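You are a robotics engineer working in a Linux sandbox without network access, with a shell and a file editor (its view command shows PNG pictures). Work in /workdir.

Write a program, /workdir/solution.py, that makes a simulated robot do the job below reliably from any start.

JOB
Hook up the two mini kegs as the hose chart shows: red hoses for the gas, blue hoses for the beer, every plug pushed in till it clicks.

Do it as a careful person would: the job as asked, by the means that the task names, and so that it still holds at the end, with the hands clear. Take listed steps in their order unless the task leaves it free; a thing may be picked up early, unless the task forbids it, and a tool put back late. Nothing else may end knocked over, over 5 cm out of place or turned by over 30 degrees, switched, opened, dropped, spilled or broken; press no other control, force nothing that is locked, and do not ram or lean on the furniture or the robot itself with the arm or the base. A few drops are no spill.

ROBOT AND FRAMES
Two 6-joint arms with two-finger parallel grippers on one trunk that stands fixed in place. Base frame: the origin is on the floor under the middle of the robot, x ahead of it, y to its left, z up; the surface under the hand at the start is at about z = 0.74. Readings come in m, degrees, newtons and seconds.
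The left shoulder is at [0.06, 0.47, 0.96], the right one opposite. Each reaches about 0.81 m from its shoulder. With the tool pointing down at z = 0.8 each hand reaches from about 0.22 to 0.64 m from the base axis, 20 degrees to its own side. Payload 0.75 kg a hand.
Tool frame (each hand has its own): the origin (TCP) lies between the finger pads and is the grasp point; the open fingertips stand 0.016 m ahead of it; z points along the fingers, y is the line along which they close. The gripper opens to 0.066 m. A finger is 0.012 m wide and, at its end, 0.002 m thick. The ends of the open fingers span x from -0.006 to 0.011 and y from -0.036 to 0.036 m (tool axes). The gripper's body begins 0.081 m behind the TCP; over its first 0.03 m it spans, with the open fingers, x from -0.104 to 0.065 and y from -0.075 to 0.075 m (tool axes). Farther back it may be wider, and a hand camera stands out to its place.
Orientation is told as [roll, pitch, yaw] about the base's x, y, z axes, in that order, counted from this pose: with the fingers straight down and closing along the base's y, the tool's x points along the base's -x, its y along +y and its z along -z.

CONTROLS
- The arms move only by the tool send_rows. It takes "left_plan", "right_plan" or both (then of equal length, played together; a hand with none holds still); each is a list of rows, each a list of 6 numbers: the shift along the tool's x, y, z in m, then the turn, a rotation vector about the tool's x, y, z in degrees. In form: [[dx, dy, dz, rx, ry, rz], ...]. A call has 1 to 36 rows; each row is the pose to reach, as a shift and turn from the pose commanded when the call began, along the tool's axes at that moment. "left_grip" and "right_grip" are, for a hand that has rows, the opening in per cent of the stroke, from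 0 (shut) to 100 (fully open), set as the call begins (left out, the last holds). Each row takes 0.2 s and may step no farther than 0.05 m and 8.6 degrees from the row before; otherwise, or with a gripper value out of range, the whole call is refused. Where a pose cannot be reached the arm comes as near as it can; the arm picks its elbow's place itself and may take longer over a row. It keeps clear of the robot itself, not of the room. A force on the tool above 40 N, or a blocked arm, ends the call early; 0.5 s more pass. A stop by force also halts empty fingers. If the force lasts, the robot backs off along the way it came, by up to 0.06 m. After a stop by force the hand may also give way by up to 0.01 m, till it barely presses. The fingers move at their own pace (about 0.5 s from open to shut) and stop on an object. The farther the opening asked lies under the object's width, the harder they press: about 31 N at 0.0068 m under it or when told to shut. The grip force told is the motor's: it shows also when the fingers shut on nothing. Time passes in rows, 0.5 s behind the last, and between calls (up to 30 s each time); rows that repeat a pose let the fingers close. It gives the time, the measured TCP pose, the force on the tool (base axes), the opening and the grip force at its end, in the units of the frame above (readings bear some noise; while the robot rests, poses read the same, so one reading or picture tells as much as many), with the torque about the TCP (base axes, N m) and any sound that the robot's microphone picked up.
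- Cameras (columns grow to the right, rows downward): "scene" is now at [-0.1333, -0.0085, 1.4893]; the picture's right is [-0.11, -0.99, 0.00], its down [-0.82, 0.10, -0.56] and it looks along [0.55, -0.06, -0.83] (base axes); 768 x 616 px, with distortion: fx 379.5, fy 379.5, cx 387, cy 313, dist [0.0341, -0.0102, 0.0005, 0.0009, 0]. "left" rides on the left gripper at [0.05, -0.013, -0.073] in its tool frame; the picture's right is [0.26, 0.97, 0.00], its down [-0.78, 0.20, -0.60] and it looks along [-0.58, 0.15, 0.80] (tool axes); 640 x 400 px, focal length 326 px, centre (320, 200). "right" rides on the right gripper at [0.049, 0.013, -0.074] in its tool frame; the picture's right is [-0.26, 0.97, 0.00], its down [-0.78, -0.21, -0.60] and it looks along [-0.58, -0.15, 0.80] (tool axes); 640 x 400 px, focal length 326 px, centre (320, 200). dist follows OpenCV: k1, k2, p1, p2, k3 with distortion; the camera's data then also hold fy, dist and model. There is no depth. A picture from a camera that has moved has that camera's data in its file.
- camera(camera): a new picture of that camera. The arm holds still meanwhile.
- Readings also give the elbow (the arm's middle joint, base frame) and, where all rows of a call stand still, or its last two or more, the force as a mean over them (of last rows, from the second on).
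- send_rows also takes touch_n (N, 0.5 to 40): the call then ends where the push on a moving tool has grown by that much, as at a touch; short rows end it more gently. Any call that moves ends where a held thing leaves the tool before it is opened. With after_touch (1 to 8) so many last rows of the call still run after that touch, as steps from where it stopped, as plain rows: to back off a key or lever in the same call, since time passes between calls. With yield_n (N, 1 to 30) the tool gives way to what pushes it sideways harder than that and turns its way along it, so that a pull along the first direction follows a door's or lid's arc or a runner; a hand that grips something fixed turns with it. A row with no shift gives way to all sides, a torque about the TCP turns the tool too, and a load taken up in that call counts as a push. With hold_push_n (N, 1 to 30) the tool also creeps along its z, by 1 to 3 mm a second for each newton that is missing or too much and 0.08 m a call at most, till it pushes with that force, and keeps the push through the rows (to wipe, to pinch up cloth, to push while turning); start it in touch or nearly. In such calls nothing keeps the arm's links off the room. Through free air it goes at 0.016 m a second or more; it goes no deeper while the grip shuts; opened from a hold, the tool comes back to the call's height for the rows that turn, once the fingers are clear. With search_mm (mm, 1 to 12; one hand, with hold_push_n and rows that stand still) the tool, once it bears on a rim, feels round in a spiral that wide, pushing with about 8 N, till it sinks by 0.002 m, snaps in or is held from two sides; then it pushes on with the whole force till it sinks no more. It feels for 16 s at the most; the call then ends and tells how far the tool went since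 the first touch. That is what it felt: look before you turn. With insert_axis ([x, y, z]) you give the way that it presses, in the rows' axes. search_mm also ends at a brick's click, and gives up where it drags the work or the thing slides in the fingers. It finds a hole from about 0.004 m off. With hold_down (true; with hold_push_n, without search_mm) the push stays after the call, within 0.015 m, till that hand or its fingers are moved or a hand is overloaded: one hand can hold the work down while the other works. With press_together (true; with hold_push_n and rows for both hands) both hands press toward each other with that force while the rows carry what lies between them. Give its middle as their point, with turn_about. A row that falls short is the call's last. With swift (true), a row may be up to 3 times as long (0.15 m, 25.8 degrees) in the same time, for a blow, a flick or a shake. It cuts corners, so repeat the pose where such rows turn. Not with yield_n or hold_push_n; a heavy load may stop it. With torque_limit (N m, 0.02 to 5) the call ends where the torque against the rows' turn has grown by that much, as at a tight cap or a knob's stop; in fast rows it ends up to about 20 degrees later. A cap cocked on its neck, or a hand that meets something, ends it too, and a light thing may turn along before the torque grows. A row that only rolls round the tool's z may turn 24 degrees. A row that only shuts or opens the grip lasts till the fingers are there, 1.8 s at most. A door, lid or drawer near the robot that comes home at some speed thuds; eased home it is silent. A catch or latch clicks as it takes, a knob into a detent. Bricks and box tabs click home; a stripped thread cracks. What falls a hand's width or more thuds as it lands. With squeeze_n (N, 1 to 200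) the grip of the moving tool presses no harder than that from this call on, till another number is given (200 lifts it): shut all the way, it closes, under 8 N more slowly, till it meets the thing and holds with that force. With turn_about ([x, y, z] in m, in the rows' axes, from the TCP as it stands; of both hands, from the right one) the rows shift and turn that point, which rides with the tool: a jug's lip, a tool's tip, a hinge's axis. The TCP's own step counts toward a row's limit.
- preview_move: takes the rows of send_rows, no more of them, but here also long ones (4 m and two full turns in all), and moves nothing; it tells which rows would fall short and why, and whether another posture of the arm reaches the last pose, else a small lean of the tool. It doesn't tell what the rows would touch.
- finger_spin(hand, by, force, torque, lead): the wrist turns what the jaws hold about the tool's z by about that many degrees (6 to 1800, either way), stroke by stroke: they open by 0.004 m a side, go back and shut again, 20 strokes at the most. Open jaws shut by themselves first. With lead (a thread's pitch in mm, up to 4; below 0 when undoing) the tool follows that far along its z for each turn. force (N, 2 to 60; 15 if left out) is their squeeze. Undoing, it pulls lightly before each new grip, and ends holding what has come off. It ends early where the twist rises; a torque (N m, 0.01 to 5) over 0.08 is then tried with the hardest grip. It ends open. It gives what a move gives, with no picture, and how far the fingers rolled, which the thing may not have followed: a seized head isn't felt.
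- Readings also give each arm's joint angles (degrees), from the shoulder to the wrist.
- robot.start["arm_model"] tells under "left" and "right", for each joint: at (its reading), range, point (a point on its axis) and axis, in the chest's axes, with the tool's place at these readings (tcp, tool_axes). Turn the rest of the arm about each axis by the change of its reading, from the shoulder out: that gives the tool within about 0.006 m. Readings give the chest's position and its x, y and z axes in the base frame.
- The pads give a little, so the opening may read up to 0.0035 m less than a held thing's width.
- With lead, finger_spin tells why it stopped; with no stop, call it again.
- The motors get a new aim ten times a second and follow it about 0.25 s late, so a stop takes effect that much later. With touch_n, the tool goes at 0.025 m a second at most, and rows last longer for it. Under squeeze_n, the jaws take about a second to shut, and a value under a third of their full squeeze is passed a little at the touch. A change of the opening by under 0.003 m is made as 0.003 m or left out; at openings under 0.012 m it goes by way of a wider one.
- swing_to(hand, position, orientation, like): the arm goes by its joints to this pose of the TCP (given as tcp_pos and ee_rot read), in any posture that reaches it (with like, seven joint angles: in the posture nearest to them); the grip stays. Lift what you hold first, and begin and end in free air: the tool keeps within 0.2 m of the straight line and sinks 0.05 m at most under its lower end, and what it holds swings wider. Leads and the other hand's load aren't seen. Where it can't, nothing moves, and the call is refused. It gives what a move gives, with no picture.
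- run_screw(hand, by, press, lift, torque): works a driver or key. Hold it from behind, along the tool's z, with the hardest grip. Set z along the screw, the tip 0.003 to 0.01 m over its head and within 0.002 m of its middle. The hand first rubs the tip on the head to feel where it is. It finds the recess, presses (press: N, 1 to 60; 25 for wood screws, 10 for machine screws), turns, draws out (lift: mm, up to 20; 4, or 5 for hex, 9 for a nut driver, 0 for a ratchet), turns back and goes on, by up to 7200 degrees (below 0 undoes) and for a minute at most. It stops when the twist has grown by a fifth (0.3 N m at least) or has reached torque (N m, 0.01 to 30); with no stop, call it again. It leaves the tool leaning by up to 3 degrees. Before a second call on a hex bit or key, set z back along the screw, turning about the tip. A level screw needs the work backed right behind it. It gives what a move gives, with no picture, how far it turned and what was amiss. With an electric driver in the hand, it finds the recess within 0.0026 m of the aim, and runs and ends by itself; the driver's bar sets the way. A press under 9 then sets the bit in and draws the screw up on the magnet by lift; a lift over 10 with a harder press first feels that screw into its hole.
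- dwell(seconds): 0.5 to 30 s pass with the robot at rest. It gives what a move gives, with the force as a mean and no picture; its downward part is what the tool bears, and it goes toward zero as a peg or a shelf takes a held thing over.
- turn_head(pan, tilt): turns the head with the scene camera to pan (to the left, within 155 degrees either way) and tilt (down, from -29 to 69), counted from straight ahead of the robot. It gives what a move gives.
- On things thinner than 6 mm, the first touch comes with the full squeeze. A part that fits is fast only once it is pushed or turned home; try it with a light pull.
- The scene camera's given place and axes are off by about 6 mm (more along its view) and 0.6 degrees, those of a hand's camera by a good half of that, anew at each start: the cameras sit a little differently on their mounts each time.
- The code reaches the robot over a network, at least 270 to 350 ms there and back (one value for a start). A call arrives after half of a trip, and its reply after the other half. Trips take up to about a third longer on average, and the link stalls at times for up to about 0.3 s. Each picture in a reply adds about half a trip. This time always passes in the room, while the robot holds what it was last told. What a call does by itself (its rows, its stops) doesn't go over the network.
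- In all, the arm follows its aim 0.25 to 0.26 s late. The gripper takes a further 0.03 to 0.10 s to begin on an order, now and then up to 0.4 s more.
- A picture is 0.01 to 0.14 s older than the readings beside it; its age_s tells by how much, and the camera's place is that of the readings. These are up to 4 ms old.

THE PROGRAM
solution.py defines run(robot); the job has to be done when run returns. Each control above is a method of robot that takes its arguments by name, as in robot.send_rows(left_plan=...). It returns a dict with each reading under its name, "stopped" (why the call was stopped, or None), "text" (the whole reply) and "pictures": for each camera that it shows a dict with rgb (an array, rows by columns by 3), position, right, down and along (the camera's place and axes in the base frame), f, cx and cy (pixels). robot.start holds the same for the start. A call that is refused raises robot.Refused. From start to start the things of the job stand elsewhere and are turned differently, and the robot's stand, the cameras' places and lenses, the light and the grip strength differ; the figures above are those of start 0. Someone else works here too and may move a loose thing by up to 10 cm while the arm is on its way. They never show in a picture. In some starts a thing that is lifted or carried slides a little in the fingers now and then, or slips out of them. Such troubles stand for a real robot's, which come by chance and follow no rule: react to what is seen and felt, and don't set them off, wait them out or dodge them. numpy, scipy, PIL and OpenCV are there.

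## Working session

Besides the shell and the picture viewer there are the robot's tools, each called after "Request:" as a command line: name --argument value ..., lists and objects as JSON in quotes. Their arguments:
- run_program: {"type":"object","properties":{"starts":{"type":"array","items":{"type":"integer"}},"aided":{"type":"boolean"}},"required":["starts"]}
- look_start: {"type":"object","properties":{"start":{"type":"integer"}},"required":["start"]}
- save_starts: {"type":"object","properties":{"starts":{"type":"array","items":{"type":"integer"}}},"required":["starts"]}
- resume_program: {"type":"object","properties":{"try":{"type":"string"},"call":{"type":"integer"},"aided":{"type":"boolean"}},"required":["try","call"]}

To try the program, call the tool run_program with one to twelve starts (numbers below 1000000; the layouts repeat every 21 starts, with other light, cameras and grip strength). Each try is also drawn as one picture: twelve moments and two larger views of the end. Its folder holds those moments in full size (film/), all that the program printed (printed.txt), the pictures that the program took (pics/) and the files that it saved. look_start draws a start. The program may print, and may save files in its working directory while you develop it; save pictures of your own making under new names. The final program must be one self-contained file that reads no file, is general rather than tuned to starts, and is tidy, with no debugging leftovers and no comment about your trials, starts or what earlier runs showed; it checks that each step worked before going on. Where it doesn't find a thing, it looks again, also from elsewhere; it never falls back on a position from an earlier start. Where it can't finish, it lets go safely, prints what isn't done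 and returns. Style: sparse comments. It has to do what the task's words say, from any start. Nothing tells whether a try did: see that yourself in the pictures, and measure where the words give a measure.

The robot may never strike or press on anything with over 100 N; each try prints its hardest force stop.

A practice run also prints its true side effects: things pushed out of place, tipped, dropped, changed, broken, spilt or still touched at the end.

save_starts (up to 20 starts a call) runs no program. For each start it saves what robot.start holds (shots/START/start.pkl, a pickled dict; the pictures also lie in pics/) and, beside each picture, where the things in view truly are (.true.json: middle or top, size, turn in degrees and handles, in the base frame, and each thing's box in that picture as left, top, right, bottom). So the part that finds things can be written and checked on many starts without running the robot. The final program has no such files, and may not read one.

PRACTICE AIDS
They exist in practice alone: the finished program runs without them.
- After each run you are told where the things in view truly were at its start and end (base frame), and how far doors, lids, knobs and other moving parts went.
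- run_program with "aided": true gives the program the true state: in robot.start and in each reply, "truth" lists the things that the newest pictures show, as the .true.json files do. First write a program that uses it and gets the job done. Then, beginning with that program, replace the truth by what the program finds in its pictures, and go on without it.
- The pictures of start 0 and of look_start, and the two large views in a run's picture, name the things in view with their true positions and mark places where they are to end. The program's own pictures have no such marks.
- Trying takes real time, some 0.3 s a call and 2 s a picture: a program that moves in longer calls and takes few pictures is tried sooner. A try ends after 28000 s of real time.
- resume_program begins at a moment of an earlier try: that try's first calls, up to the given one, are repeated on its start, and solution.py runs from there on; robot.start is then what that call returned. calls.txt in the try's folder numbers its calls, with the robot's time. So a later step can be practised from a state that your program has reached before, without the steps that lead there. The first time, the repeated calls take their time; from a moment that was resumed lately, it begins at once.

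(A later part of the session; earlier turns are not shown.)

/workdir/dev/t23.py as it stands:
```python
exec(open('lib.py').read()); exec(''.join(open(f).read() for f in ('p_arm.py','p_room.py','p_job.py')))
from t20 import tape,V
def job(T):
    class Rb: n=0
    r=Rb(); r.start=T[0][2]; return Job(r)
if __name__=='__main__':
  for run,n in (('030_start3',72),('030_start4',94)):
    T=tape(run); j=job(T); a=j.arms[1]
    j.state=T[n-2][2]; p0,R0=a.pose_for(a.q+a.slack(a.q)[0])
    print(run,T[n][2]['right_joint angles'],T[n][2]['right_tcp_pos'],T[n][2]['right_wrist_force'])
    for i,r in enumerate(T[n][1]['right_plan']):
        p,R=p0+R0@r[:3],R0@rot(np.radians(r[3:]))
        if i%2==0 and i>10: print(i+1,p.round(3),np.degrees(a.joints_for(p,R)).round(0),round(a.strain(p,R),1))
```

```bash
cd /workdir/dev; cat p_view.py p_scene.py
```

```text
# ---------------------------------------------------------------- pictures

class View:
    """A picture with its camera, and maps of how red and how blue each pixel is."""

    def __init__(self, pic, mount=(0, 0, 0)):
        self.rgb = np.asarray(pic['rgb'], np.float32)
        self.R = Rotation.from_matrix(np.column_stack([pic['right'], pic['down'], pic['along']])).as_matrix()
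        self.pos = pic['position'] + self.R @ mount
        self.f = float(pic['f'])
        self.K = np.array([[self.f, 0, pic['cx']], [0, pic.get('fy', self.f), pic['cy']], [0, 0, 1.0]])
        self.K[:2, 2] -= 0.5
        self.dist = np.array(pic.get('dist', np.zeros(5)), float)
        self.smooth = cv2.GaussianBlur(self.rgb, (0, 0), 0.7)
        self.colour = {colour: tint(self.smooth, colour) for colour in ('red', 'blue')}

    def project(self, points):
        c = (np.asarray(points, float) - self.pos) @ self.R
        z = np.maximum(c[..., 2], 1e-3)
        x, y = c[..., 0] / z, c[..., 1] / z
        if self.dist.any():
            k1, k2, p1, p2, k3 = self.dist[:5]
            r2 = np.minimum(x * x + y * y, 3.0)
            g = 1 + r2 * (k1 + r2 * (k2 + r2 * k3))
            x, y = (x * g + 2 * p1 * x * y + p2 * (r2 + 2 * x * x), y * g + 2 * p2 * x * y + p1 * (r2 + 2 * y * y))
        return np.stack([self.K[0, 0] * x + self.K[0, 2], self.K[1, 1] * y + self.K[1, 2]], -1)

    def rays(self, uv):
        uv = np.asarray(uv, float)
        n = cv2.undistortPoints(uv.reshape(-1, 1, 2), self.K, self.dist).reshape(uv.shape)
        return unit(np.concatenate([n, np.ones(n.shape[:-1] + (1,))], -1) @ self.R.T)

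    def at_height(self, uv, z):
        d = self.rays(uv)
        return self.pos + d * ((z - self.pos[2]) / d[..., 2])[..., None]

    def depth(self, points):
        return (np.asarray(points) - self.pos) @ self.R[:, 2]

    def shows(self, uv, margin=0):
        h, w = self.rgb.shape[:2]
        return ((uv >= margin) & (uv <= np.array([w, h]) - 1 - margin)).all(-1)


def tint(rgb, colour):
    """How surely pixels have the hoses' red or blue, from 0 to 1."""
    r, g, b = rgb[..., 0], rgb[..., 1], rgb[..., 2]
    if colour == 'red':
        strength = (r - g - 1.2 * np.abs(g - b)) / (r + g + 20)
    else:
        strength = np.minimum(b - r, 2.2 * (b - g)) / (b + r + 20)
    return np.clip((strength - 0.08) / 0.24, 0, 1)


def sample(image, uv):
    flat = np.asarray(uv, np.float32).reshape(-1, 2)
    parts = [cv2.remap(image, flat[None, i:i + 30000], None, cv2.INTER_LINEAR, borderMode=cv2.BORDER_REPLICATE)[0]
             for i in range(0, len(flat), 30000)]
    return np.concatenate(parts).reshape(uv.shape[:-1] + image.shape[2:])


def edge_profiles(view, colour, uv, normal, coloured, reach):
    """How clear an edge is (0 to 1) at each half pixel along each normal, and where exactly it lies."""
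    t = np.arange(-reach - 2.5, reach + 2.51, 0.5)
    line = uv[:, None] + t[None, :, None] * normal[:, None]
    tangent = (normal[:, ::-1] * [1, -1])[:, None]
    rgb = sum(sample(view.smooth, line + k * tangent) for k in (-1, 0, 1)) / 3
    i = np.arange(5, len(t) - 5)
    slope = norm(rgb[:, 2:] - rgb[:, :-2])
    before, here, after = slope[:, i - 2], slope[:, i - 1], slope[:, i]
    peak = (here >= before) & (here > after)
    place = t[i] + 0.25 * (after - before) / np.where(peak, 2 * here - before - after + 1e-6, np.inf)
    clear = 1 - np.exp(-(here / (3 + 0.04 * norm(rgb[:, i]))) ** 2)
    s = tint(rgb, colour)
    drop = (s[:, i - 5] + s[:, i - 3] - s[:, i + 3] - s[:, i + 5]) / 2
    clear = clear * np.where(coloured[:, None], np.clip(2 * drop, 0, 1), 1)
    return place, clear * peak * view.shows(line[:, i], 1)


def fit_outline(view, colour, outline, centre, axis, sd_axis, reach, prior=None):
    """Moves a model with a centre and an axis till its outline lies on the picture's edges."""
    prior = axis if prior is None else prior
    stiff = np.r_[np.full(3, 1 / 0.01), np.full(2, 1 / np.radians(sd_axis)), 1 / 0.1] ** 2
    swell = score = 0.0
    for reach in (reach, reach, max(2, reach // 2), 2, 2):
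        if view.depth(centre) < 0.04:
            return Part(centre, axis, 0.0)
        points, tangents, outward, coloured = outline(view, centre, axis)
        uv = view.project(points)
        normal = unit(view.project(points + 1e-5 * tangents) - uv)[:, ::-1] * [1, -1]
        normal *= np.sign(np.sum(normal * (view.project(points + 1e-5 * outward) - uv), 1))[:, None]
        place, clear = edge_profiles(view, colour, uv, normal, coloured, reach)
        a, b = across(axis)
        arm = points - centre
        moves = [np.broadcast_to(e, arm.shape) for e in np.eye(3)] + [np.cross(a, arm), np.cross(b, arm)]
        J = [np.sum((view.project(points + 1e-5 * m) - uv) * normal, 1) / 1e-5 for m in moves]
        J = np.column_stack(J + [coloured])
        back = np.cross(axis, prior)
        pull = stiff * np.r_[0, 0, 0, back @ a, back @ b, -swell]
        place = place - swell * coloured[:, None]
        x = np.zeros(6)
        for share in (1, 0.7, 0.5, 0.35, 0.25, 0.2):
            width = share * reach
            miss = place - (J @ x)[:, None]
            near = clear * np.exp(-0.5 * (miss / width) ** 2)
            near *= np.where(coloured, 1, min(1, 0.8 / width))[:, None] / (near.sum(1, keepdims=True) + 0.2) / width
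            x = np.linalg.solve(J.T @ (J * near.sum(1)[:, None]) + np.diag(stiff), J.T @ (near * place).sum(1) + pull)
        centre, axis, swell = centre + x[:3], rot(x[3] * a + x[4] * b) @ axis, swell + x[5]
        match = (clear * np.exp(-0.5 * (miss / 0.7) ** 2)).max(1)
        score = match.mean() * min(1, 2 * match[coloured].mean())
    return Part(centre, axis, float(score))


# A plug's profile: (place along the axis from the middle of its coloured body towards the tip, radius).
PROFILE = 0.001 * np.array([(28, 0), (28, 2.6), (27, 3.75), (14.5, 3.75), (14.5, 7.9), (13, 9), (7, 9), (3.5, 8.4),
                            (0, 8.4), (-3.5, 9), (-11.85, 9), (-14.8, 5.9), (-20.8, 5), (-20.8, 0)])
BODY = (np.arange(13) >= 3) & (np.arange(13) <= 10)
RIMS = np.array([1, 2, 3, 4, 5, 10, 11, 12])
SIDES = {2: 9, 5: 6, 7: 2, 9: 7, 10: 3, 11: 4}
TIP = PROFILE[0, 0]
RING_RADII = 0.011, 0.0055


def plug_outline(view, centre, axis, held=False):
    """Visible points on a plug's outline and colour borders, with tangents and outward directions."""
    eye = view.pos - centre
    e1 = unit(eye - (eye @ axis) * axis)
    frame = np.array([axis, e1, np.cross(axis, e1)])
    eye = frame @ eye
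    run = unit(np.diff(PROFILE, axis=0))
    normals = run[:, ::-1] * [1, -1]

    def spun(flat, phi):
        return np.stack([flat[..., 0] + 0 * phi, flat[..., 1] * np.cos(phi), flat[..., 1] * np.sin(phi)], -1)

    rim = np.concatenate([np.full(int(PROFILE[k, 1] * 4400), k) for k in RIMS])
    phi = np.concatenate([(np.arange(n) + 0.5) * 2 * np.pi / n for n in np.bincount(rim)[RIMS]])
    points = spun(PROFILE[rim], phi)
    front, rear = [np.sum(spun(normals[k], phi) * (eye - points), 1) > 0 for k in (rim - 1, rim)]
    border = BODY[rim - 1] != BODY[rim]
    keep = np.where(border, front & rear, front != rear) | (front & rear & (rim == 4))
    forward = np.where(border, BODY[rim], rear)
    coloured = (BODY[rim] | border) & ~((rim <= 5) & (eye[0] > PROFILE[4, 0]))
    parts = [[v[keep] for v in (points, spun(np.array([0, 1.0]), phi + np.pi / 2),
                                spun(np.where(forward[:, None], -run[rim], run[rim - 1]), phi), coloured)]]
    face = np.repeat(list(SIDES), list(SIDES.values()))
    share = np.concatenate([(np.arange(n) + 0.5) / n for n in SIDES.values()])[:, None]
    flat = PROFILE[face] * (1 - share) + PROFILE[face + 1] * share
    cos = (np.sum(normals[face] * flat, 1) - normals[face, 0] * eye[0]) / (normals[face, 1] * max(eye[1], 1e-4))
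    keep = (np.abs(cos) < 0.98) & ~(held & BODY[face] & (flat[:, 0] > -0.005))
    for sign in (1, -1):
        phi = sign * np.arccos(np.clip(cos, -1, 1))
        parts.append([v[keep] for v in (spun(flat, phi), spun(run[face], phi), spun(normals[face], phi), BODY[face])])
    points, tangents, outward, coloured = [np.concatenate(v) for v in zip(*parts)]
    sight = points[:, None] + unit(eye - points)[:, None] * np.arange(0.001, 0.04, 0.0015)[:, None]
    inside = np.interp(-sight[..., 0], -PROFILE[:, 0], PROFILE[:, 1]) - 0.0003 > norm(sight[..., 1:])
    seen = ~inside.any(1)
    return centre + points[seen] @ frame, tangents[seen] @ frame, outward[seen] @ frame, coloured[seen]


def held_outline(view, centre, axis):
    return plug_outline(view, centre, axis, held=True)


def fit_held(view, colour, centre, axis, hinge):
    """The plug between the fingers, which may have pivoted about their closing line."""
    ray = unit(centre - view.pos)
    starts = [(centre + ray * far, rot(hinge * turn) @ axis) for turn in (0, -0.15, 0.15) for far in (0, -0.003, 0.003)]
    fits = [fit_outline(view, colour, held_outline, *start, 15, 5, axis) for start in starts]
    if max(fit.score for fit in fits) < 0.7:
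        for turn, slide, far in itertools.product((0, -0.3, 0.3, -0.6, 0.6), (0, -0.005, 0.005, -0.01, 0.01), (-0.003, 0.003)):
            turned = rot(hinge * turn) @ axis
            fits.append(fit_outline(view, colour, held_outline, centre + slide * turned + ray * far, turned, 15, 7))
    return max(fits, key=lambda fit: fit.score)


def ring_outline(view, centre, axis):
    a, b = across(axis)
    phi = np.r_[np.arange(64) / 64, np.arange(24) / 24][:, None] * 2 * np.pi
    out = np.cos(phi) * a + np.sin(phi) * b
    radius, sign = np.repeat([RING_RADII, (1, -1)], (64, 24), 1)[..., None]
    return centre + radius * out, np.cross(axis, out), sign * out, np.ones(len(out), bool)


def grid_points(view, centre, radius, step, depths):
    """Places round a guess: across the line of sight on a grid, along it at shares of the distance."""
    ray = centre - view.pos
    a, b = across(unit(ray))
    t = np.arange(-radius, radius + 1e-9, step)
    u, v = [w.ravel() for w in np.meshgrid(t, t)]
    near = np.hypot(u, v) <= radius
    plane = ray + u[near, None] * a + v[near, None] * b
    return view.pos + np.concatenate([plane * share for share in depths])


def best_apart(view, places, scores, count, least, apart):
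    """Indices of the best-scoring places that lie apart in the picture."""
    uv, scores, found = view.project(places), scores.copy(), []
    while len(found) < count and scores.max() > least:
        found.append(scores.argmax())
        scores[norm(uv - uv[found[-1]]) < apart * view.f / view.depth(places[found[-1]])] = -9
    return found


def template_score(view, colour, places, parts):
    """Weighted sum over parts (weight, offsets) of the colour found at each place plus the offsets."""
    uv = view.project(places)
    middle = places.mean(0)
    scale = (view.depth(middle) / view.depth(places))[:, None, None]
    total = 0
    for weight, offsets in parts:
        shift = view.project(middle + offsets) - view.project(middle)
        total = total + weight * sample(view.colour[colour], uv[:, None] + scale * shift).mean(1)
    return total * view.shows(uv)


def find_rings(view, colour, guess, axis, radius):
    """Socket rings near a guess, as (centre, axis, score)."""
    a, b = across(axis)
    phi = np.arange(16)[:, None] * np.pi / 8
    circle = np.cos(phi) * a + np.sin(phi) * b
    parts = [(1, 0.0083 * circle), (-0.8, 0.0135 * circle), (-0.5, 0.0025 * circle[::4])]
    spread = min(0.3, radius / norm(guess - view.pos))
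    places = grid_points(view, guess, radius, 0.001 + radius / 100, 1 + spread * np.linspace(-1, 1, 5))
    scores = template_score(view, colour, places, parts)
    return [fit_outline(view, colour, ring_outline, places[i], axis, 4, 4)
            for i in best_apart(view, places, scores, 7, 0.2, 0.008)]


def plug_template(ray, axis):
    side = unit(np.cross(axis, ray))
    along = np.cross(ray, side)
    sin, cos = axis @ along, abs(axis @ ray)
    half = 0.0135 * sin + 0.0075 * cos

    def at(s, t):
        return np.array([a * along + b * side for a in s for b in t])

    return [(1, at(np.linspace(-0.7, 0.7, 4) * half, (-0.0062, 0.0062))),
            (-0.7, at(np.linspace(-0.7, 0.7, 3) * half, (-0.0115, 0.0115))),
            (-0.3, at((half + 0.004,), (-0.006, 0, 0.006))),
            (-0.3, at((-0.0175 * sin - 0.005 * cos,), (-0.003, 0.003))),
            (0.2, at((-0.026 * sin - 0.005 * cos, -0.032 * sin - 0.005 * cos), (0,)))]


def find_plugs(view, colour, guess, axis, radius, sd_axis):
    """Plugs near a guess, as (centre, axis, score). The axis points to the tip."""
    ray = unit(guess - view.pos)
    spread = min(0.3, radius / norm(guess - view.pos))
    places = grid_points(view, guess, radius, 0.002, 1 + spread * np.linspace(-1, 1, 5))
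    places = places[sample(cv2.blur(view.colour[colour], (9, 9)), view.project(places)) > 0.3]
    if not len(places):
        return []
    turns = np.radians(np.arange(-min(2 * sd_axis, 165), min(2 * sd_axis, 180) + 1, 15))
    axes = [rot(ray * t) @ axis for t in turns - turns[np.abs(turns).argmin()]]
    scores = np.array([template_score(view, colour, places, plug_template(ray, a)) for a in axes])
    tips = (0, -0.4, 0.4, -0.8, 0.8)[:1 + 2 * (sd_axis > 12) + 2 * (sd_axis > 24)]
    reach = max(3, int(0.0028 * view.f / view.depth(guess)))

    def best_fit(starts):
        return max((fit_outline(view, colour, plug_outline, *start, sd_axis, reach) for start in starts),
                   key=lambda fit: fit.score)

    found = []
    for i in best_apart(view, places, scores.max(0), 3, 0.25, 0.012):
        a = axes[scores[:, i].argmax()]
        side = unit(np.cross(a, ray))
        fit = best_fit((places[i], rot(side * t) @ a) for t in tips)
        if fit.score < 0.7 and not found:
            # A hose that lies against a plug makes it look wider and nearer.
            place = view.pos + unit(places[i] - view.pos) * norm(guess - view.pos)
            fit = best_fit([fit[:2]] + [(place + s * side + t * a, rot(ray * turn) @ a) for turn in (-0.2, 0, 0.2)
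                                        for s in (-0.006, -0.003, 0, 0.003, 0.006) for t in (-0.004, 0, 0.004)])
        found.append(fit)
    return found


# A finger's outline near its end, in tool axes from the middle of its inner face: outer edge, end, inner edge.
FINGER_EDGES = 0.001 * np.array([[(12, 12.5, -6), (7.9, 1.9, 16)], [(7.9, 0, 16), (-2, 0, 16)], [(-2, 0, 16), (-9.8, 2.1, -6)]])


def fit_mount(view, p, R, width):
    """How far a hand's camera sits from its given place (in its own axes), told by the fingers, and the score."""
    share = np.arange(0.05, 1, 0.1)[:, None]
    points = np.vstack([a + share * (b - a) for a, b in FINGER_EDGES]) + [0, width / 2, 0]
    tangents = np.repeat(FINGER_EDGES[:, 1] - FINGER_EDGES[:, 0], len(share), 0)
    points, tangents = p + np.vstack([points, points * [1, -1, 1]]) @ R.T, np.vstack([tangents, tangents * [-1, 1, -1]]) @ R.T
    outward = unit(view.project(points + 0.01 * tangents) - view.project(points))[:, ::-1] * [-1, 1]
    light, best = np.log(view.smooth.max(-1) + 10), np.zeros(3)
    for step, n, reach in ((0.0012, 11, 3), (0.0004, 4, 1.5), (0.00013, 4, 0.8)):
        shifts = best + np.mgrid[-n:n + 1, -n:n + 1, -n:n + 1].reshape(3, -1).T * step * [1, 1, 2]
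        uv = view.project(points - (shifts @ view.R.T)[:, None])
        scores = np.tanh(2 * (sample(light, uv + reach * outward) - sample(light, uv - reach * outward))).mean(1)
        best = shifts[scores.argmax()]
    return best, scores.max()


# ---------------------------------------------------------------- the bench, from the head

def circle(radius, count):
    phi = np.arange(count) * 2 * np.pi / count
    return radius * np.column_stack([np.cos(phi), np.sin(phi), 0 * phi])


def level_grid(xs, ys, z, step):
    x, y = np.meshgrid(np.arange(*xs, step), np.arange(*ys, step), indexing='ij')
    return np.stack([x, y, np.full(x.shape, z)], -1)


def patch_score(view, colour, places, parts):
    return sum(weight * sample(view.colour[colour], view.project(places[..., None, :] + offsets)).mean(-1)
               for weight, offsets in parts)


def ring_score(view, colour, places):
    round_about = np.vstack([circle(0.018, 8)[[0, 1, 2, 6, 7]], circle(0.026, 4)[:1]])
    return patch_score(view, colour, places, [(1, circle(0.0068, 8)), (-1, round_about)])


def find_kegs(view, inlet, tap):
    """The (gas, beer) sockets and scores of the two kegs between the splitter and the taps, the pale ale first."""
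    grid = level_grid((inlet[0] - 0.16, inlet[0] + 0.1), (tap[1] + 0.04, inlet[1] - 0.13), KEG_TOP, 0.003)
    label = [(1, np.array([[0, y, z] for y in (-0.012, 0, 0.012) for z in (-0.006, -0.016)]))]
    maps = {}
    for colour in ('red', 'blue'):
        maps[colour] = ring_score(view, colour, grid), patch_score(view, colour, grid, label)
    yaws = np.radians(np.arange(-60, 61, 5))
    scores = np.zeros((len(yaws),) + grid.shape[:2])
    for score, yaw in zip(scores, yaws):
        for colour, side in (('red', 1), ('blue', -1)):
            for image, place in zip(maps[colour], ([0, side * KEG_SPAN, 0], [-0.016, side * 0.024, 0])):
                shift = -(rot(UP * yaw) @ place)[:2] / 0.003
                score += np.sqrt(np.clip(ndimage.shift(image, shift, order=1), 0, 1) + 0.02) / 4
    scores -= 0.06 * yaws[:, None, None] ** 2
    kegs = []
    for _ in range(2):
        k, i, j = np.unravel_index(scores.argmax(), scores.shape)
        half = rot(UP * yaws[k]) @ [0, KEG_SPAN, 0]
        kegs.append((grid[i, j] + half, grid[i, j] - half, scores[k, i, j]))
        scores[:, np.abs(grid[..., 1] - grid[i, j, 1]) < 0.1] = -1

    def yellow(keg):
        wall = (keg[0] + keg[1]) / 2 + circle(0.06, 48)[16:33, None] - np.arange(0.09, 0.15, 0.01)[:, None] * UP
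        r, g, b = sample(view.smooth, view.project(wall.reshape(-1, 3))).T
        return np.mean((r > g) & (g > 1.8 * b + 10))

    return sorted(kegs, key=yellow, reverse=True)


def find_sockets(view):
    """The ten sockets by name, and the weakest score among the four pieces of equipment and the splitter."""
    def best_row(colour, grid, offsets):
        scores = np.mean([ring_score(view, colour, grid + offset) for offset in offsets], 0)
        return grid.reshape(-1, 3)[scores.argmax()], scores.max()

    def near(place, radius):
        return level_grid(*[(v - radius, v + radius) for v in place[:2]], place[2], 0.002)

    row = np.array([[0, 0, 0], [0, -0.052, 0], [0, -0.104, 0]])
    regulator, taps = np.array([0, 0.074, 0.077]), np.array([[0.027, -0.56, 0.07], [0.027, -0.64, 0.07]])
    grid = level_grid((0.38, 0.72), (-0.05, 0.6), SPLITTER_TOP, 0.003)
    scores = sum(ndimage.maximum_filter(ring_score(view, colour, grid + offset), size)
                 for colour, offsets, size in (('red', row, 1), ('red', [regulator], 5), ('blue', taps, 7))
                 for offset in offsets)
    inlet, a = best_row('red', near(grid.reshape(-1, 3)[scores.argmax()], 0.01), row)
    outlet, b = best_row('red', near(inlet + regulator, 0.012), row[:1])
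    tap, c = best_row('blue', near(inlet + taps[0], 0.025), taps - taps[0])
    pale, stout = find_kegs(view, inlet, tap)
    places = [outlet, *(inlet + row), *pale[:2], *stout[:2], *(tap + taps - taps[0])]
    return dict(zip(SOCKETS, places)), (a, b, c, pale[2], stout[2])


def find_bench_plugs(view, colour, back):
    """Plugs on the bench in front of x = back, best first."""
    grid = level_grid((0.12, back), (-0.75, 0.75), BENCH + 0.01, 0.002)
    thick = cv2.GaussianBlur(sample(view.colour[colour], view.project(grid)), (0, 0), 2.6)
    thick -= cv2.medianBlur((255 * thick).astype(np.uint8), 31) / 255
    white = np.clip((view.smooth.min(-1) / (cv2.blur(view.smooth.max(-1), (9, 9)) + 5) - 0.7) / 0.3, 0, 1)
    found = []
    for peak in grid[(thick == ndimage.maximum_filter(thick, 7)) & (thick > 0.45)]:
        places = peak + level_grid((-0.004, 0.005), (-0.006, 0.007), 0, 0.002).reshape(-1, 3)
        ray = unit(peak - view.pos)
        fits = []
        for heading, dip in itertools.product(circle(1, 36), (0, 0.6)):
            axis = heading * np.cos(dip) - UP * np.sin(dip)
            collar = sample(white, view.project(places - 0.0185 * axis))
            scores = template_score(view, colour, places, plug_template(ray, axis)) + 0.3 * collar - 0.1 * dip
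            fits.append(Part(places[scores.argmax()], axis, float(scores.max())))
        found.append(max(fits, key=lambda fit: fit.score))
    found.sort(key=lambda fit: -fit.score)
    ends = np.array([[centre, centre - 0.0185 * axis] for centre, axis, _ in found])
    return [fit for i, fit in enumerate(found) if fit.score > 0.55 and (norm(ends[:i] - ends[i]) > [0.014, 0.009]).all()]


def strands(view, colour):
    """Like the view's colour map, but surer of thin hoses, whose pixels are mixed with the bench's colour."""
    r, g, b = np.moveaxis(view.smooth, -1, 0)
    strength = (r - g) / (r + g + 20) if colour == 'red' else (b - r) / (b + r + 20)
    ground = cv2.medianBlur(np.clip(128 + 128 * strength, 0, 255).astype(np.uint8), 15) / np.float32(128) - 1
    faint = np.clip((strength - np.maximum(ground, -0.1) - 0.08) / 0.24, 0, 1)
    return np.maximum(view.colour[colour], faint * (ground < 0.12))


def stands_on_hose(view, keg):
    """Whether a hose goes in under the keg and comes out again."""
    for colour in view.colour:
        hose = cv2.dilate(strands(view, colour), np.ones((2, 2)))
        for offset, heading in itertools.product(np.arange(0.01, 0.08, 0.002), np.radians(np.arange(-35, 36, 4))):
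            middle = keg * [1, 1, 0] + (BENCH + 0.004) * UP - offset * level(heading)
            beside = np.sqrt(max(0.072 ** 2 - offset ** 2, 0.025 ** 2)) + np.arange(0.008, 0.06, 0.006)
            outside, under = [sample(hose, view.project(middle + np.outer(s, level(heading + np.pi / 2)))).mean()
                              for s in (np.r_[beside, -beside], np.linspace(-0.012, 0.012, 5))]
            if outside - under > 0.53:
                return True
    return False


def gaps_from(view, colour, start, goals):
    """For each goal, how far the smoothest way to it from the start has to leave the hoses of this colour."""
    off = 1 - np.clip(1.7 * strands(view, colour), 0, 1)
    v, u = np.nonzero(ndimage.minimum_filter(off, 17) < 0.5)
    pixels, origin = np.column_stack([u, v]), view.project(start)
    pixels = pixels[norm(pixels - origin) < 260]
    index = np.full(np.add(off.shape, 16), len(pixels))
    index[pixels[:, 1], pixels[:, 0]] = np.arange(len(pixels))
    steps = np.round(8 * circle(1, 48)[:, None, :2]).astype(int)
    behind = index[pixels[:, 1] - steps[..., 1], pixels[:, 0] - steps[..., 0]]
    toll = 0.1 + 2 * sum(sample(off, pixels - share * steps) for share in (0, 0.25, 0.5, 0.75))
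    # The arch over the socket may look kinked; over the bench a sharp turn leads onto another hose.
    kink = np.where(view.at_height(pixels, BENCH)[:, 0] > start[0] - 0.02, 2, 50).astype(np.float32)
    cost = np.tile(np.where(norm(pixels - origin) < 6, 0, np.inf).astype(np.float32), (48, 1))
    for _ in range(45):
        turned = np.minimum(cost, cost.min(0) + kink)
        for turn in (-3, -2, -1, 1, 2, 3):
            turned = np.minimum(turned, np.roll(cost, turn, 0) + 1.5 * turn ** 2)
        turned = np.pad(turned, ((0, 0), (0, 1)), constant_values=np.inf)
        cost = np.minimum(cost, np.take_along_axis(turned, behind, 1) + toll)
    gaps = [np.min(cost.min(0) + 2 * np.maximum(0, norm(pixels - goal) - 3)) for goal in view.project(goals)]
    return np.array(gaps) * view.depth(start) / view.f
```

```bash
cd /workdir; cat dev/build.sh dev/ed.py dev/sm.sh dev/lg.sh; cat dev/show.py | head -50; ls; ls tries | tail -15; nproc
```

```text
# build.sh final | [STOP=n] [ONE=0] [TAPE=1] build.sh [spy cameras] [run call]
cd /workdir/dev; cat p_base.py p_view.py p_scene.py p_arm.py p_room.py p_job.py > ../solution.py
if [ "$1" = final ]; then grep -v '#D$' ../solution.py > /tmp/s.py; mv /tmp/s.py ../solution.py
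else cat d_tape.py >> ../solution.py; echo "SPY='$1'; STOP=${STOP:-3}; ONE=${ONE:-1}; RESUME=PRESET=()" >> ../solution.py
  if [ -n "$2" ]; then echo "$([ -n "$TAPE" ] && echo RESUME || echo PRESET)=('$(ls -d /workdir/runs/$2)',$3)" >> ../solution.py; fi
fi
python3 -m py_compile ../solution.py && wc -l ../solution.py
import re
D='/workdir/dev/'
def sub(f,a,b):
    s=open(D+f).read(); assert s.count(a)==1,(f,s.count(a),a); open(D+f,'w').write(s.replace(a,b))
def redef(f, text):
    text=text.strip('\n'); name=re.match(r' *def (\w+)',text)[1]; s=open(D+f).read()
    m=re.search(r'^(%s)def %s\(.*?(?=\n\n+(?:\1def |\1@|\1# |class |def |[A-Z#])|\n*\Z)' % (re.match(' *',text)[0],name), s, re.S|re.M)
    assert m, name
    open(D+f,'w').write(s[:m.start()]+text+s[m.end():])
J,RM,A,VW,SC='p_job.py','p_room.py','p_arm.py','p_view.py','p_scene.py'
# sm.sh run-number: short summary of each start
for d in /workdir/runs/$1_start*; do echo "== $(basename $d)"; grep "TROUBLE\|SEATED\|KEG\|BLOCK\|NOT EN\|regrip\|Error\|Giving\|Not plugged\|All five\|thud${2}" $d/printed.txt | sed 's/  */ /g; s/\[ /[/g; s/ \]/]/g; s/^ //' | awk '{ $2=""; printf "%s; ", $0 } END {print ""}' | sed 's/SEATED /+/g; s/TROUBLE /!/g; s/  */ /g'; done
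# lg.sh run [from to] [exclude]
awk -v a=${2:-0} -v b=${3:-9999} '$1+0>=a && $1+0<=b' /workdir/runs/$1/printed.txt | grep -v "^ *$" | grep -v "${4:-travel\|spy\| ring \|grasp\|sight }" | sed 's/  */ /g; s/\[ /[/g; s/ \]/]/g' | cut -c1-${W:-170}
# show.py run cols scale call[@box] ... : montage of the pictures of those calls
import sys,glob,pickle,cv2,numpy as np
def tape(run):
    f=open(glob.glob('/workdir/runs/%s'%run)[0]+'/tape.pkl','rb'); T=[]
    while True:
        try: T.append(pickle.load(f))
        except EOFError: return T
if __name__=='__main__':
    T=tape(sys.argv[1]); cols,sc=int(sys.argv[2]),float(sys.argv[3]); ims=[]
    for a in sys.argv[4:]:
        box=None
        if '@' in a: a,b=a.split('@'); box=[int(v) for v in b.split(',')]
        cam=None
        if a[-1] in 'sh': cam=a[-1]; a=a[:-1]
        lo,hi=(a.split('-')*2)[:2]
        for n in range(int(lo),min(int(hi)+1,len(T))):
            if T[n][0] not in ('camera','spy'): continue
            for k,p in T[n][2]['pictures'].items():
                if cam and (k=='scene')!=(cam=='s'): continue
                im=cv2.imdecode(p['rgb'],-1)[:,:,::-1]
                b=box or ((170,120,590,382) if k=='scene' else None)
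                if b: im=im[b[1]:b[3],b[0]:b[2]]
                s=sc*(640/420 if k=='scene' and not box else 1)
                im=cv2.resize(im,None,fx=s,fy=s,interpolation=cv2.INTER_CUBIC if s>1 else cv2.INTER_AREA)
                cv2.putText(im,str(n),(3,14),0,0.5,(0,255,255),1); ims.append(im)
    H=max(i.shape[0] for i in ims);W=max(i.shape[1] for i in ims)
    ims=[np.pad(i,((0,H-i.shape[0]),(0,W-i.shape[1]),(0,0))) for i in ims]
    while len(ims)%cols: ims.append(ims[0]*0)
    cv2.imwrite('/workdir/v/m.png',np.vstack([np.hstack(ims[i:i+cols]) for i in range(0,len(ims),cols)]))
__pycache__
dev
pics
runs
shots
solution.py
start0
v
2ls: cannot access 'tries': No such file or directory
```

```bash
cd /workdir; sh dev/sm.sh 040; cat dev/t27.py dev/t32.py; cat dev/st.py
```

```text
== 040_start0
49 +tap PALE; 93 +pale keg BEER; 136 +tap STOUT; 170 !the fingers did not close on the plug alone; 213 +stout keg BEER; 260 +pale keg GAS; 304 +splitter PALE; 347 +stout keg GAS; 387 +splitter STOUT; 434 +regulator OUT; 476 +splitter IN; All hoses are plugged in.; 
== 040_start12
64 +tap PALE; 110 +pale keg BEER; 159 +tap STOUT; 203 +stout keg BEER; 250 +splitter PALE; 271 !the right arm was stopped: stopped in row 6 (right hand): the held thing left the tool; the commanded pose is now the measured one; 293 !the plug sits badly in the fingers; 348 +pale keg GAS; 395 +stout keg GAS; 449 +splitter STOUT; 464 !a plug is not where it was; 477 !no loose red hose was found within reach; 488 !a plug is not where it was; 503 !a plug is not where it was; 518 !a plug is not where it was; 531 !no loose red hose was found within reach; if >= STOP: raise RuntimeError #D; RuntimeError ; 
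== 040_start13
53 +tap PALE; 97 +pale keg BEER; 144 +stout keg BEER; 154 !the right arm was stopped: row 2 (row 2: joint 4 at its end (1 is at the shoulder); short by 0.009 m and 3.0 degrees); 164 !the right arm was stopped: row 2 (row 2: joint 4 at its end (1 is at the shoulder); short by 0.007 m and 3.0 degrees); 174 !the right arm was stopped: row 2 (row 2: joint 4 at its end (1 is at the shoulder); short by 0.008 m and 3.0 degrees); 184 !the right arm was stopped: row 2 (row 2: joint 4 at its end (1 is at the shoulder); short by 0.007 m and 3.0 degrees); 194 !the fingers missed the hose; 215 !the plug sits badly in the fingers; 256 regrip; 262 +tap STOUT; 309 +pale keg GAS; 353 +splitter PALE; 400 +stout keg GAS; 444 +splitter STOUT; 491 +regulator OUT; 545 +splitter IN; All hoses are plugged in.; 
== 040_start14
87 +tap PALE; 133 +pale keg BEER; 140 !there is no room to grasp a plug; 142 !there is no room to grasp a plug; 144 !there is no room to grasp a plug; 146 !there is no room to grasp a plug; 148 !there is no room to grasp a plug; 150 !there is no room to grasp a plug; 152 !there is no room to grasp a plug; 154 !there is no room to grasp a plug; if >= STOP: raise RuntimeError #D; RuntimeError ; 
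== 040_start15
51 +tap PALE; 110 +pale keg BEER; 153 +tap STOUT; 203 +stout keg BEER; 250 +pale keg GAS; 300 +splitter PALE; 347 +stout keg GAS; 389 regrip; 395 +splitter STOUT; 444 +regulator OUT; 470 !the fingers did not close on the plug alone; 515 +splitter IN; All hoses are plugged in.; 
== 040_start16
47 +tap PALE; 91 +pale keg BEER; 125 !the plug sits badly in the fingers; 173 +tap STOUT; 205 !the fingers did not close on the plug alone; 242 regrip; 248 +stout keg BEER; 295 +pale keg GAS; 335 +splitter PALE; 382 +splitter STOUT; 439 +stout keg GAS; 486 +regulator OUT; 506 !the plug sits badly in the fingers; 549 +splitter IN; All hoses are plugged in.; 
== 040_start17
47 +tap PALE; 97 +pale keg BEER; 140 +tap STOUT; 189 +stout keg BEER; 236 +splitter PALE; 276 +pale keg GAS; 323 +stout keg GAS; 369 +splitter STOUT; 380 !there is no room to grasp a plug; 394 !there is no room to grasp a plug; 410 !there is no room to grasp a plug; 452 regrip; 460 !the plug is beside its socket; 464 !in recovery the left arm was stopped: stopped in row 3 (left hand): the force on the tool passed its limit at 40 N (the readings are from after the stop); the commanded pose is now the measured one; 514 +regulator OUT; 544 !the fingers did not close on the plug alone; 587 +splitter IN; All hoses are plugged in.; 
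== 040_start18
47 +tap PALE; 58 !a plug is not where it was; 101 +pale keg BEER; 153 +tap STOUT; 199 +stout keg BEER; 246 +splitter PALE; 268 !the plug sits badly in the fingers; 309 regrip; 319 +pale keg GAS; 367 +splitter STOUT; 399 !the fingers did not close on the plug alone; 405 !the loose end of a hose was not found; 407 !the loose end of a hose was not found; 409 !the loose end of a hose was not found; 411 !the loose end of a hose was not found; 413 !the loose end of a hose was not found; if >= STOP: raise RuntimeError #D; RuntimeError ; 
== 040_start19
24 !the plug sits badly in the fingers; 72 +tap PALE; 124 regrip; 134 +pale keg BEER; 156 !the plug sits badly in the fingers; 202 +tap STOUT; 246 +stout keg BEER; 294 +splitter PALE; 314 !the plug sits badly in the fingers; 361 +pale keg GAS; 408 +splitter STOUT; 448 regrip; 458 +stout keg GAS; 505 +regulator OUT; 557 +splitter IN; All hoses are plugged in.; 
from t23 import *
import re,sys
np.set_printoptions(precision=3,suppress=True,linewidth=200)
def setup(run,call):
    T=tape(run); j=job(T); L=open('/workdir/runs/%s/printed.txt'%run).read().split('\n')
    n=next(int(l.split()[0]) for l in L if ' survey ' in l)
    j.sockets,_=find_sockets(V(T[n],'scene')); j.state={**T[0][2],**T[call][2]}
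    j.filled={l.split('SEATED ')[1].strip() for l in L if 'SEATED' in l and int(l.split()[0])<call}
    return T,j,L
def parts(room,plug):
    centre,axis=plug[:2]; rear=max(0,-axis[2]); floor=centre[2]-max(0.009+0.01*rear,0.003+TIP*rear); top=-across(axis)[1]
    for tilt in (43,35):
      for roll in (-24,-12,0,12,24):
        over=rot(axis*np.radians(roll))@top; z=axis*np.sin(np.radians(tilt))-over*np.cos(np.radians(tilt)); y=np.cross(axis,over); R=np.column_stack([np.cross(y,z),y,z]); p=centre-R@GRASP_POINT
        q=room.arm.joints_for(p,R)
        print('   ',tilt,roll,'lift %.1f'%(1000*(floor-0.0005-p[2]-(FINGER_ENDS@R[2]).min())),'strain %.1f'%room.arm.strain(p,R),'gap %.0f'%(1000*room.gap(room.hard,p,R)),'hose',[round(1000*room.gap(h,p,R,2)) for h in room.hoses[-1:]],'back %.1f'%room.cost(*backed(p,R,.1),.04), None if q is None else np.degrees(q).round(0))
if __name__=='__main__':
  for run,call,anchor in (('032_start4',157,'stout keg BEER'),('032_start8',255,'splitter PALE'),('032_start8',417,'splitter STOUT'),('032_start5',60,'tap PALE')):
    T,j,L=setup(run,call); l=next(l for l in L if l.split()[:1]==[str(call)] and 'sight' in l); c,a,s=eval(l.split('sight ')[1].split('] [')[0]+']')[0]
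    arm=j.arms[list(T[call][2]['pictures'])[0]=='right']; plug=Part(np.array(c),unit(a)); print(run,arm.side,plug[:2],j.sockets[anchor])
    parts(j.room(arm,j.anchored(anchor,plug)),plug)
  print(np.degrees(arm.range).T)
from t27 import *
T,j,L=setup('040_start14',139)
for arm,plug in ((j.arms[1],Part(np.array([0.418,-0.344,0.75]),np.array([-0.05,-1,0]))),(j.arms[0],Part(np.array([0.45,0.134,0.75]),np.array([0.1,1,0])))):
  room=j.room(arm); centre,axis=plug.centre,unit(plug.axis); top=-across(axis)[1]
  for tilt in (43,35,20,-10,-30):
    out=[]
    for roll in (-48,-36,-24,-12,0,12,24,36,48):
        over=rot(axis*np.radians(roll))@top; z=axis*np.sin(np.radians(tilt))-over*np.cos(np.radians(tilt)); y=np.cross(axis,over); R=np.column_stack([np.cross(y,z),y,z]); p=centre-R@GRASP_POINT
        out.append('%3.0f/%4.1f/%3.0f'%(1000*room.gap(room.hard,p,R),1000*(centre[2]-0.0095-p[2]-(FINGER_ENDS@R[2]).min()),1000*(p[2]+(HAND_CORNERS@R[2]).min()-0.741)))
    print(arm.side,tilt,' '.join(out))
import glob,sys,re,collections
S=collections.defaultdict(list)
for f in sorted(sum((glob.glob(f'/workdir/runs/{r}_*/printed.txt') for r in sys.argv[1:]),[])):
    cur=None; nm=f.split('/')[-2].replace('_start',':')[1:]
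    for l in open(f):
        if ' FIRST ' in l:
            spot=[float(v) for v in l.split('spot [')[1].split(']')[0].split()]
        if 'SEATED' in l:
            n=l.split('SEATED ')[1].strip()
            if cur is None: cur=[nm,0,None,spot]; S[n].append(cur)
            else: cur=None
        if cur and ' SECOND ' in l and cur[2] is None:
            p=[float(v) for v in l.split('[')[1].split(']')[0].split()]; cur[2]=(round(100*(p[0]-cur[3][0])),round(100*(p[1]-cur[3][1])),round(float(l.split('cost ')[1].split()[0])))
        if cur and 'TROUBLE' in l: cur[1]+=1
for n,v in S.items(): print(n,len(v),'troubled',sum(c[1]>0 for c in v),' '.join(f"{c[0]}{'!'*c[1]}{c[2]}".replace(' ','') for c in v))
```

```bash
cd /workdir; for a in "19 8 24" "19 138 156" "19 298 314" "16 105 125" "16 178 205" "16 490 506"; do set -- $a; echo "=== $a"; W=150 sh dev/lg.sh 040_start$1 $2 $3 "travel\|spy\| ring \|free end" | grep -v "^[0-9]* [0-9]* grasp" | sed 's/np.float64//g; s/, /,/g'; done
```

```text
=== 19 8 24
 8 8 mount right [-2.26 3.6 -1.06] 0.783
 10 10 survey [0.66 0.63 0.67 0.75 0.76] [0.504 0.283] [0.508 0.211] [0.508 0.159] [0.508 0.107] [0.5244 0.0069] [0.5196 -0.0489] [0.492 -0.161] [0.49
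 11 10 FIRST tap PALE right cost 9.223 [0.322 -0.382 0.75] [-0.1736 -0.9848 0.] crowd 0.0 spot [0.3192 -0.0948 0.753]
 11 10 grasp right cost -0.0 pitch 43.0 y_z 0.0
 13 22 sight [([0.316,-0.387,0.752],[-0.33,-0.94,0.01],0.82)] [([0.321,-0.393,0.749],89)]
 13 22 grasp right cost 0.898 pitch 43.0 y_z -0.208
 15 25 sight [([0.317,-0.388,0.752],[-0.34,-0.94,-0.0],0.8)] [([0.321,-0.393,0.749],89)]
 15 25 grasp right cost 0.948 pitch 43.0 y_z -0.208
 17 27 sight [([0.318,-0.388,0.752],[-0.34,-0.94,-0.01],0.82)] [([0.321,-0.393,0.749],89)]
 17 27 grasp right cost 0.929 pitch 43.0 y_z -0.208
 19 30 sight [([0.319,-0.389,0.751],[-0.35,-0.94,0.02],0.77)] [([0.321,-0.393,0.749],89)]
 19 30 grasp right cost 1.106 pitch 43.0 y_z -0.208
 21 32 sight [([0.319,-0.388,0.75],[-0.34,-0.94,0.02],0.79)] [([0.321,-0.393,0.749],89)]
 21 32 grasp right cost 1.082 pitch 43.0 y_z -0.208
 22 34 shut 17.2 [-0.6649 -0.5226 -0.5699]
 24 37 held [-2.7 1.5 14.1] pitch 34.1 side -1.9 0.854 0.016 [([0.32,-0.394,0.8],99)]
 24 37 TROUBLE the plug sits badly in the fingers
=== 19 138 156
141 274 FIRST tap STOUT right cost 6.74 [0.368 -0.456 0.75] [-0. -1. 0.] crowd 0.0 spot [0.3393 -0.1971 0.753]
143 284 sight [([0.36,-0.465,0.75],[-0.13,-0.99,0.0],0.8)] [([0.368,-0.469,0.749],90)]
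145 289 sight [([0.369,-0.463,0.755],[-0.14,-0.99,0.0],0.87)] [([0.368,-0.469,0.749],90)]
147 292 sight [([0.368,-0.463,0.754],[-0.14,-0.99,0.01],0.87)] [([0.368,-0.469,0.749],90)]
149 294 sight [([0.368,-0.464,0.753],[-0.14,-0.99,0.01],0.82)] [([0.368,-0.469,0.749],90)]
151 297 sight [([0.368,-0.464,0.753],[-0.14,-0.99,0.01],0.81)] [([0.368,-0.469,0.749],90)]
153 300 sight [([0.368,-0.464,0.752],[-0.15,-0.99,0.01],0.8)] [([0.368,-0.469,0.749],90)]
154 302 shut 16.4 [-0.0291 -1.5649 -1.6668]
156 305 held [2. 0.9 10.5] pitch -9.9 side 0.2 0.709 0.016 [([0.368,-0.47,0.808],90)]
156 305 TROUBLE the plug sits badly in the fingers
=== 19 298 314
301 602 SECOND pale keg GAS right cost 4.712 True [0.32 -0.162 0.75]
303 611 sight [([0.317,-0.168,0.759],[-0.69,-0.69,-0.22],0.85)] [([0.319,-0.172,0.751],76)]
305 613 sight [([0.318,-0.169,0.757],[-0.69,-0.69,-0.22],0.82)] [([0.319,-0.172,0.751],76)]
307 615 sight [([0.32,-0.168,0.756],[-0.7,-0.69,-0.18],0.83)] [([0.319,-0.172,0.751],77)]
309 618 sight [([0.321,-0.167,0.755],[-0.71,-0.69,-0.15],0.83)] [([0.319,-0.172,0.75],81)]
311 620 sight [([0.322,-0.167,0.753],[-0.72,-0.69,-0.04],0.83)] [([0.32,-0.171,0.749],87)]
312 622 shut 17.2 [0.979 -0.0387 0.3553]
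314 624 held [0.4 1.3 9.8] pitch 25.5 side -0.4 0.867 0.017 [([0.322,-0.162,0.805],90)]
314 624 TROUBLE the plug sits badly in the fingers
=== 16 105 125
106 217 sight [([0.326,-0.286,0.751],[0.01,-1.0,0.05],0.85)] [([0.306,-0.257,0.749],90),([0.322,-0.292,0.749],90)]
108 220 sight [([0.326,-0.286,0.751],[0.01,-1.0,0.03],0.88)] [([0.306,-0.26,0.751],71),([0.322,-0.292,0.749],90)]
110 222 sight [([0.326,-0.286,0.751],[0.01,-1.0,0.03],0.89)] [([0.306,-0.26,0.751],70),([0.322,-0.292,0.749],90)]
112 224 sight [([0.326,-0.286,0.751],[0.01,-1.0,0.04],0.89)] [([0.306,-0.259,0.751],71),([0.322,-0.292,0.749],90)]
114 226 sight [([0.326,-0.286,0.751],[0.01,-1.0,0.03],0.89)] [([0.306,-0.259,0.751],70),([0.322,-0.292,0.749],90)]
116 228 sight [([0.326,-0.286,0.751],[0.01,-1.0,0.03],0.88)] [([0.305,-0.259,0.752],70),([0.322,-0.292,0.749],90)]
118 230 sight [([0.326,-0.286,0.751],[0.01,-1.0,0.02],0.9)] [([0.305,-0.259,0.751],70),([0.322,-0.292,0.749],90)]
120 232 sight [([0.326,-0.286,0.751],[0.01,-1.0,0.02],0.89)] [([0.305,-0.259,0.752],70),([0.322,-0.292,0.749],90)]
122 235 sight [([0.326,-0.286,0.751],[0.01,-1.0,0.03],0.89)] [([0.305,-0.259,0.752],70),([0.322,-0.292,0.749],90)]
123 237 shut 16.4 [2.6557 -2.3845 -3.7352]
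125 239 held [-1.3 0.9 12.6] pitch 43.0 side 0.3 0.814 0.016 [([0.323,-0.291,0.806],90)]
125 239 TROUBLE the plug sits badly in the fingers
=== 16 178 205
180 354 SECOND stout keg BEER right cost 1.611 True [0.396 -0.188 0.75]
182 361 sight [([0.397,-0.199,0.755],[0.06,0.92,-0.38],0.8)] [([0.397,-0.191,0.753],67)]
184 365 sight [([0.397,-0.2,0.755],[0.07,0.92,-0.39],0.83)] [([0.397,-0.191,0.753],67)]
186 367 sight [([0.397,-0.199,0.756],[0.06,0.93,-0.37],0.82)] [([0.397,-0.191,0.752],69)]
188 369 sight [([0.396,-0.2,0.754],[0.0,0.97,-0.25],0.86)] [([0.398,-0.192,0.751],76)]
190 372 sight [([0.396,-0.2,0.751],[-0.1,0.99,-0.11],0.84)] [([0.398,-0.193,0.75],85)]
192 374 sight [([0.396,-0.199,0.749],[-0.24,0.97,-0.0],0.84)] [([0.398,-0.191,0.749],90)]
194 377 sight [([0.397,-0.195,0.748],[-0.42,0.91,-0.01],0.84)] [([0.398,-0.187,0.749],90)]
196 380 sight [([0.398,-0.191,0.748],[-0.54,0.84,-0.02],0.88)] [([0.4,-0.184,0.749],90)]
198 382 sight [([0.401,-0.184,0.752],[-0.68,0.7,-0.2],0.8)] [([0.4,-0.178,0.751],79)]
200 385 sight [([0.397,-0.174,0.754],[-0.75,0.58,-0.31],0.74)] [([0.394,-0.17,0.751],74)]
202 388 sight [] []
204 391 sight [] []
205 394 shut 0.0 [0.3069 1.6971 -0.302]
205 394 TROUBLE the fingers did not close on the plug alone
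=== 16 490 506
493 993 SECOND splitter IN left cost 1.295 True [0.332 0.098 0.75]
495 1001 sight [([0.333,0.099,0.761],[-0.61,-0.68,-0.4],0.8)] [([0.33,0.087,0.753],66)]
497 1004 sight [([0.334,0.098,0.76],[-0.61,-0.7,-0.38],0.79)] [([0.33,0.087,0.753],66)]
499 1006 sight [([0.332,0.093,0.758],[-0.65,-0.71,-0.28],0.83)] [([0.328,0.082,0.751],72)]
501 1009 sight [([0.334,0.092,0.757],[-0.68,-0.72,-0.18],0.83)] [([0.328,0.083,0.751],78)]
503 1011 sight [([0.335,0.092,0.756],[-0.71,-0.7,-0.08],0.84)] [([0.329,0.084,0.75],84)]
504 1013 shut 16.4 [0.5494 -0.2292 -0.6028]
506 1016 held [0.2 -1. 9.4] pitch 22.4 side 0.7 0.82 0.016 [([0.337,0.09,0.806],86)]
506 1016 TROUBLE the plug sits badly in the fingers
```

```bash
cd /workdir; cat > dev/pk.py <<'E'
import glob,sys,re,numpy as np
N='regulator OUT,splitter IN,splitter PALE,splitter STOUT,pale keg GAS,pale keg BEER,stout keg GAS,stout keg BEER,tap PALE,tap STOUT'.split(',')
P=dict([('tap PALE','pale keg BEER'),('tap STOUT','stout keg BEER'),('splitter PALE','pale keg GAS'),('splitter STOUT','stout keg GAS'),('regulator OUT','splitter IN')]); P.update({v:k for k,v in P.items()})
rows=[]
for f in sorted(sum((glob.glob(f'/workdir/runs/{r}_*/printed.txt') for r in sys.argv[1:]),[])):
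    nm=f.split('/')[-2].replace('_start',':')[1:]; cur=None
    for l in open(f):
        if ' survey ' in l:
            S=dict(zip(N,[np.array([float(v) for v in s.split()]) for s in re.findall(r'\[(.*?)\]',l)[1:]]))
        if ' SECOND ' in l:
            m=re.search(r'SECOND (.*) (left|right) cost',l); cur=dict(nm=nm,n=l.split()[0],anchor=P[m[1]],arm=m[2],s=[],g=[],out='?')
        elif cur and ' sight ' in l:
            try:
                fs=eval(l.split('sight ')[1].split(')] [')[0]+')]'); cur['s'].append(max(fs,key=lambda f:f[2]))
            except Exception: pass
        elif cur and ' grasp ' in l: cur['g'].append((float(l.split('pitch')[1].split()[0]),float(l.split('y_z')[1])))
        elif cur and (' held ' in l or 'TROUBLE' in l):
            if cur['s']:
                c,a,_=map(np.array,cur['s'][0]); c2,a2,_=map(np.array,cur['s'][-1]); o=c[:2]-S[cur['anchor']]
                d=np.degrees((np.arctan2(a[1],a[0])-np.arctan2(o[1],o[0])+np.pi)%(2*np.pi)-np.pi); t=np.degrees((np.arctan2(a2[1],a2[0])-np.arctan2(a[1],a[0])+np.pi)%(2*np.pi)-np.pi)
                out=l.split('pitch')[1].split()[0] if 'held [' in l else l.split('TROUBLE')[1][:14]
                rows.append((cur['anchor'].split()[0],-a[2],'%s %s %s r%.0f dip %.0f>%.0f off %.0f turn %.0f n%d yz %.1f p%.0f -> %s'%(cur['nm'],cur['n'],cur['arm'][0],100*np.hypot(*o),-np.degrees(np.arcsin(a[2])),-np.degrees(np.arcsin(a2[2])),d,t,len(cur['s']),cur['g'][-1][1],cur['g'][-1][0],out)))
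            cur=None
for r in sorted(rows): print(r[0][:3],r[2])
E
python3 dev/pk.py 036 040
```

```text
Traceback (most recent call last):
  File "/workdir/dev/pk.py", line 21, in <module>
    out=l.split('pitch')[1].split()[0] if 'held [' in l else l.split('TROUBLE')[1][:14]
                                                             ~~~~~~~~~~~~~~~~~~^^^
IndexError: list index out of range
```

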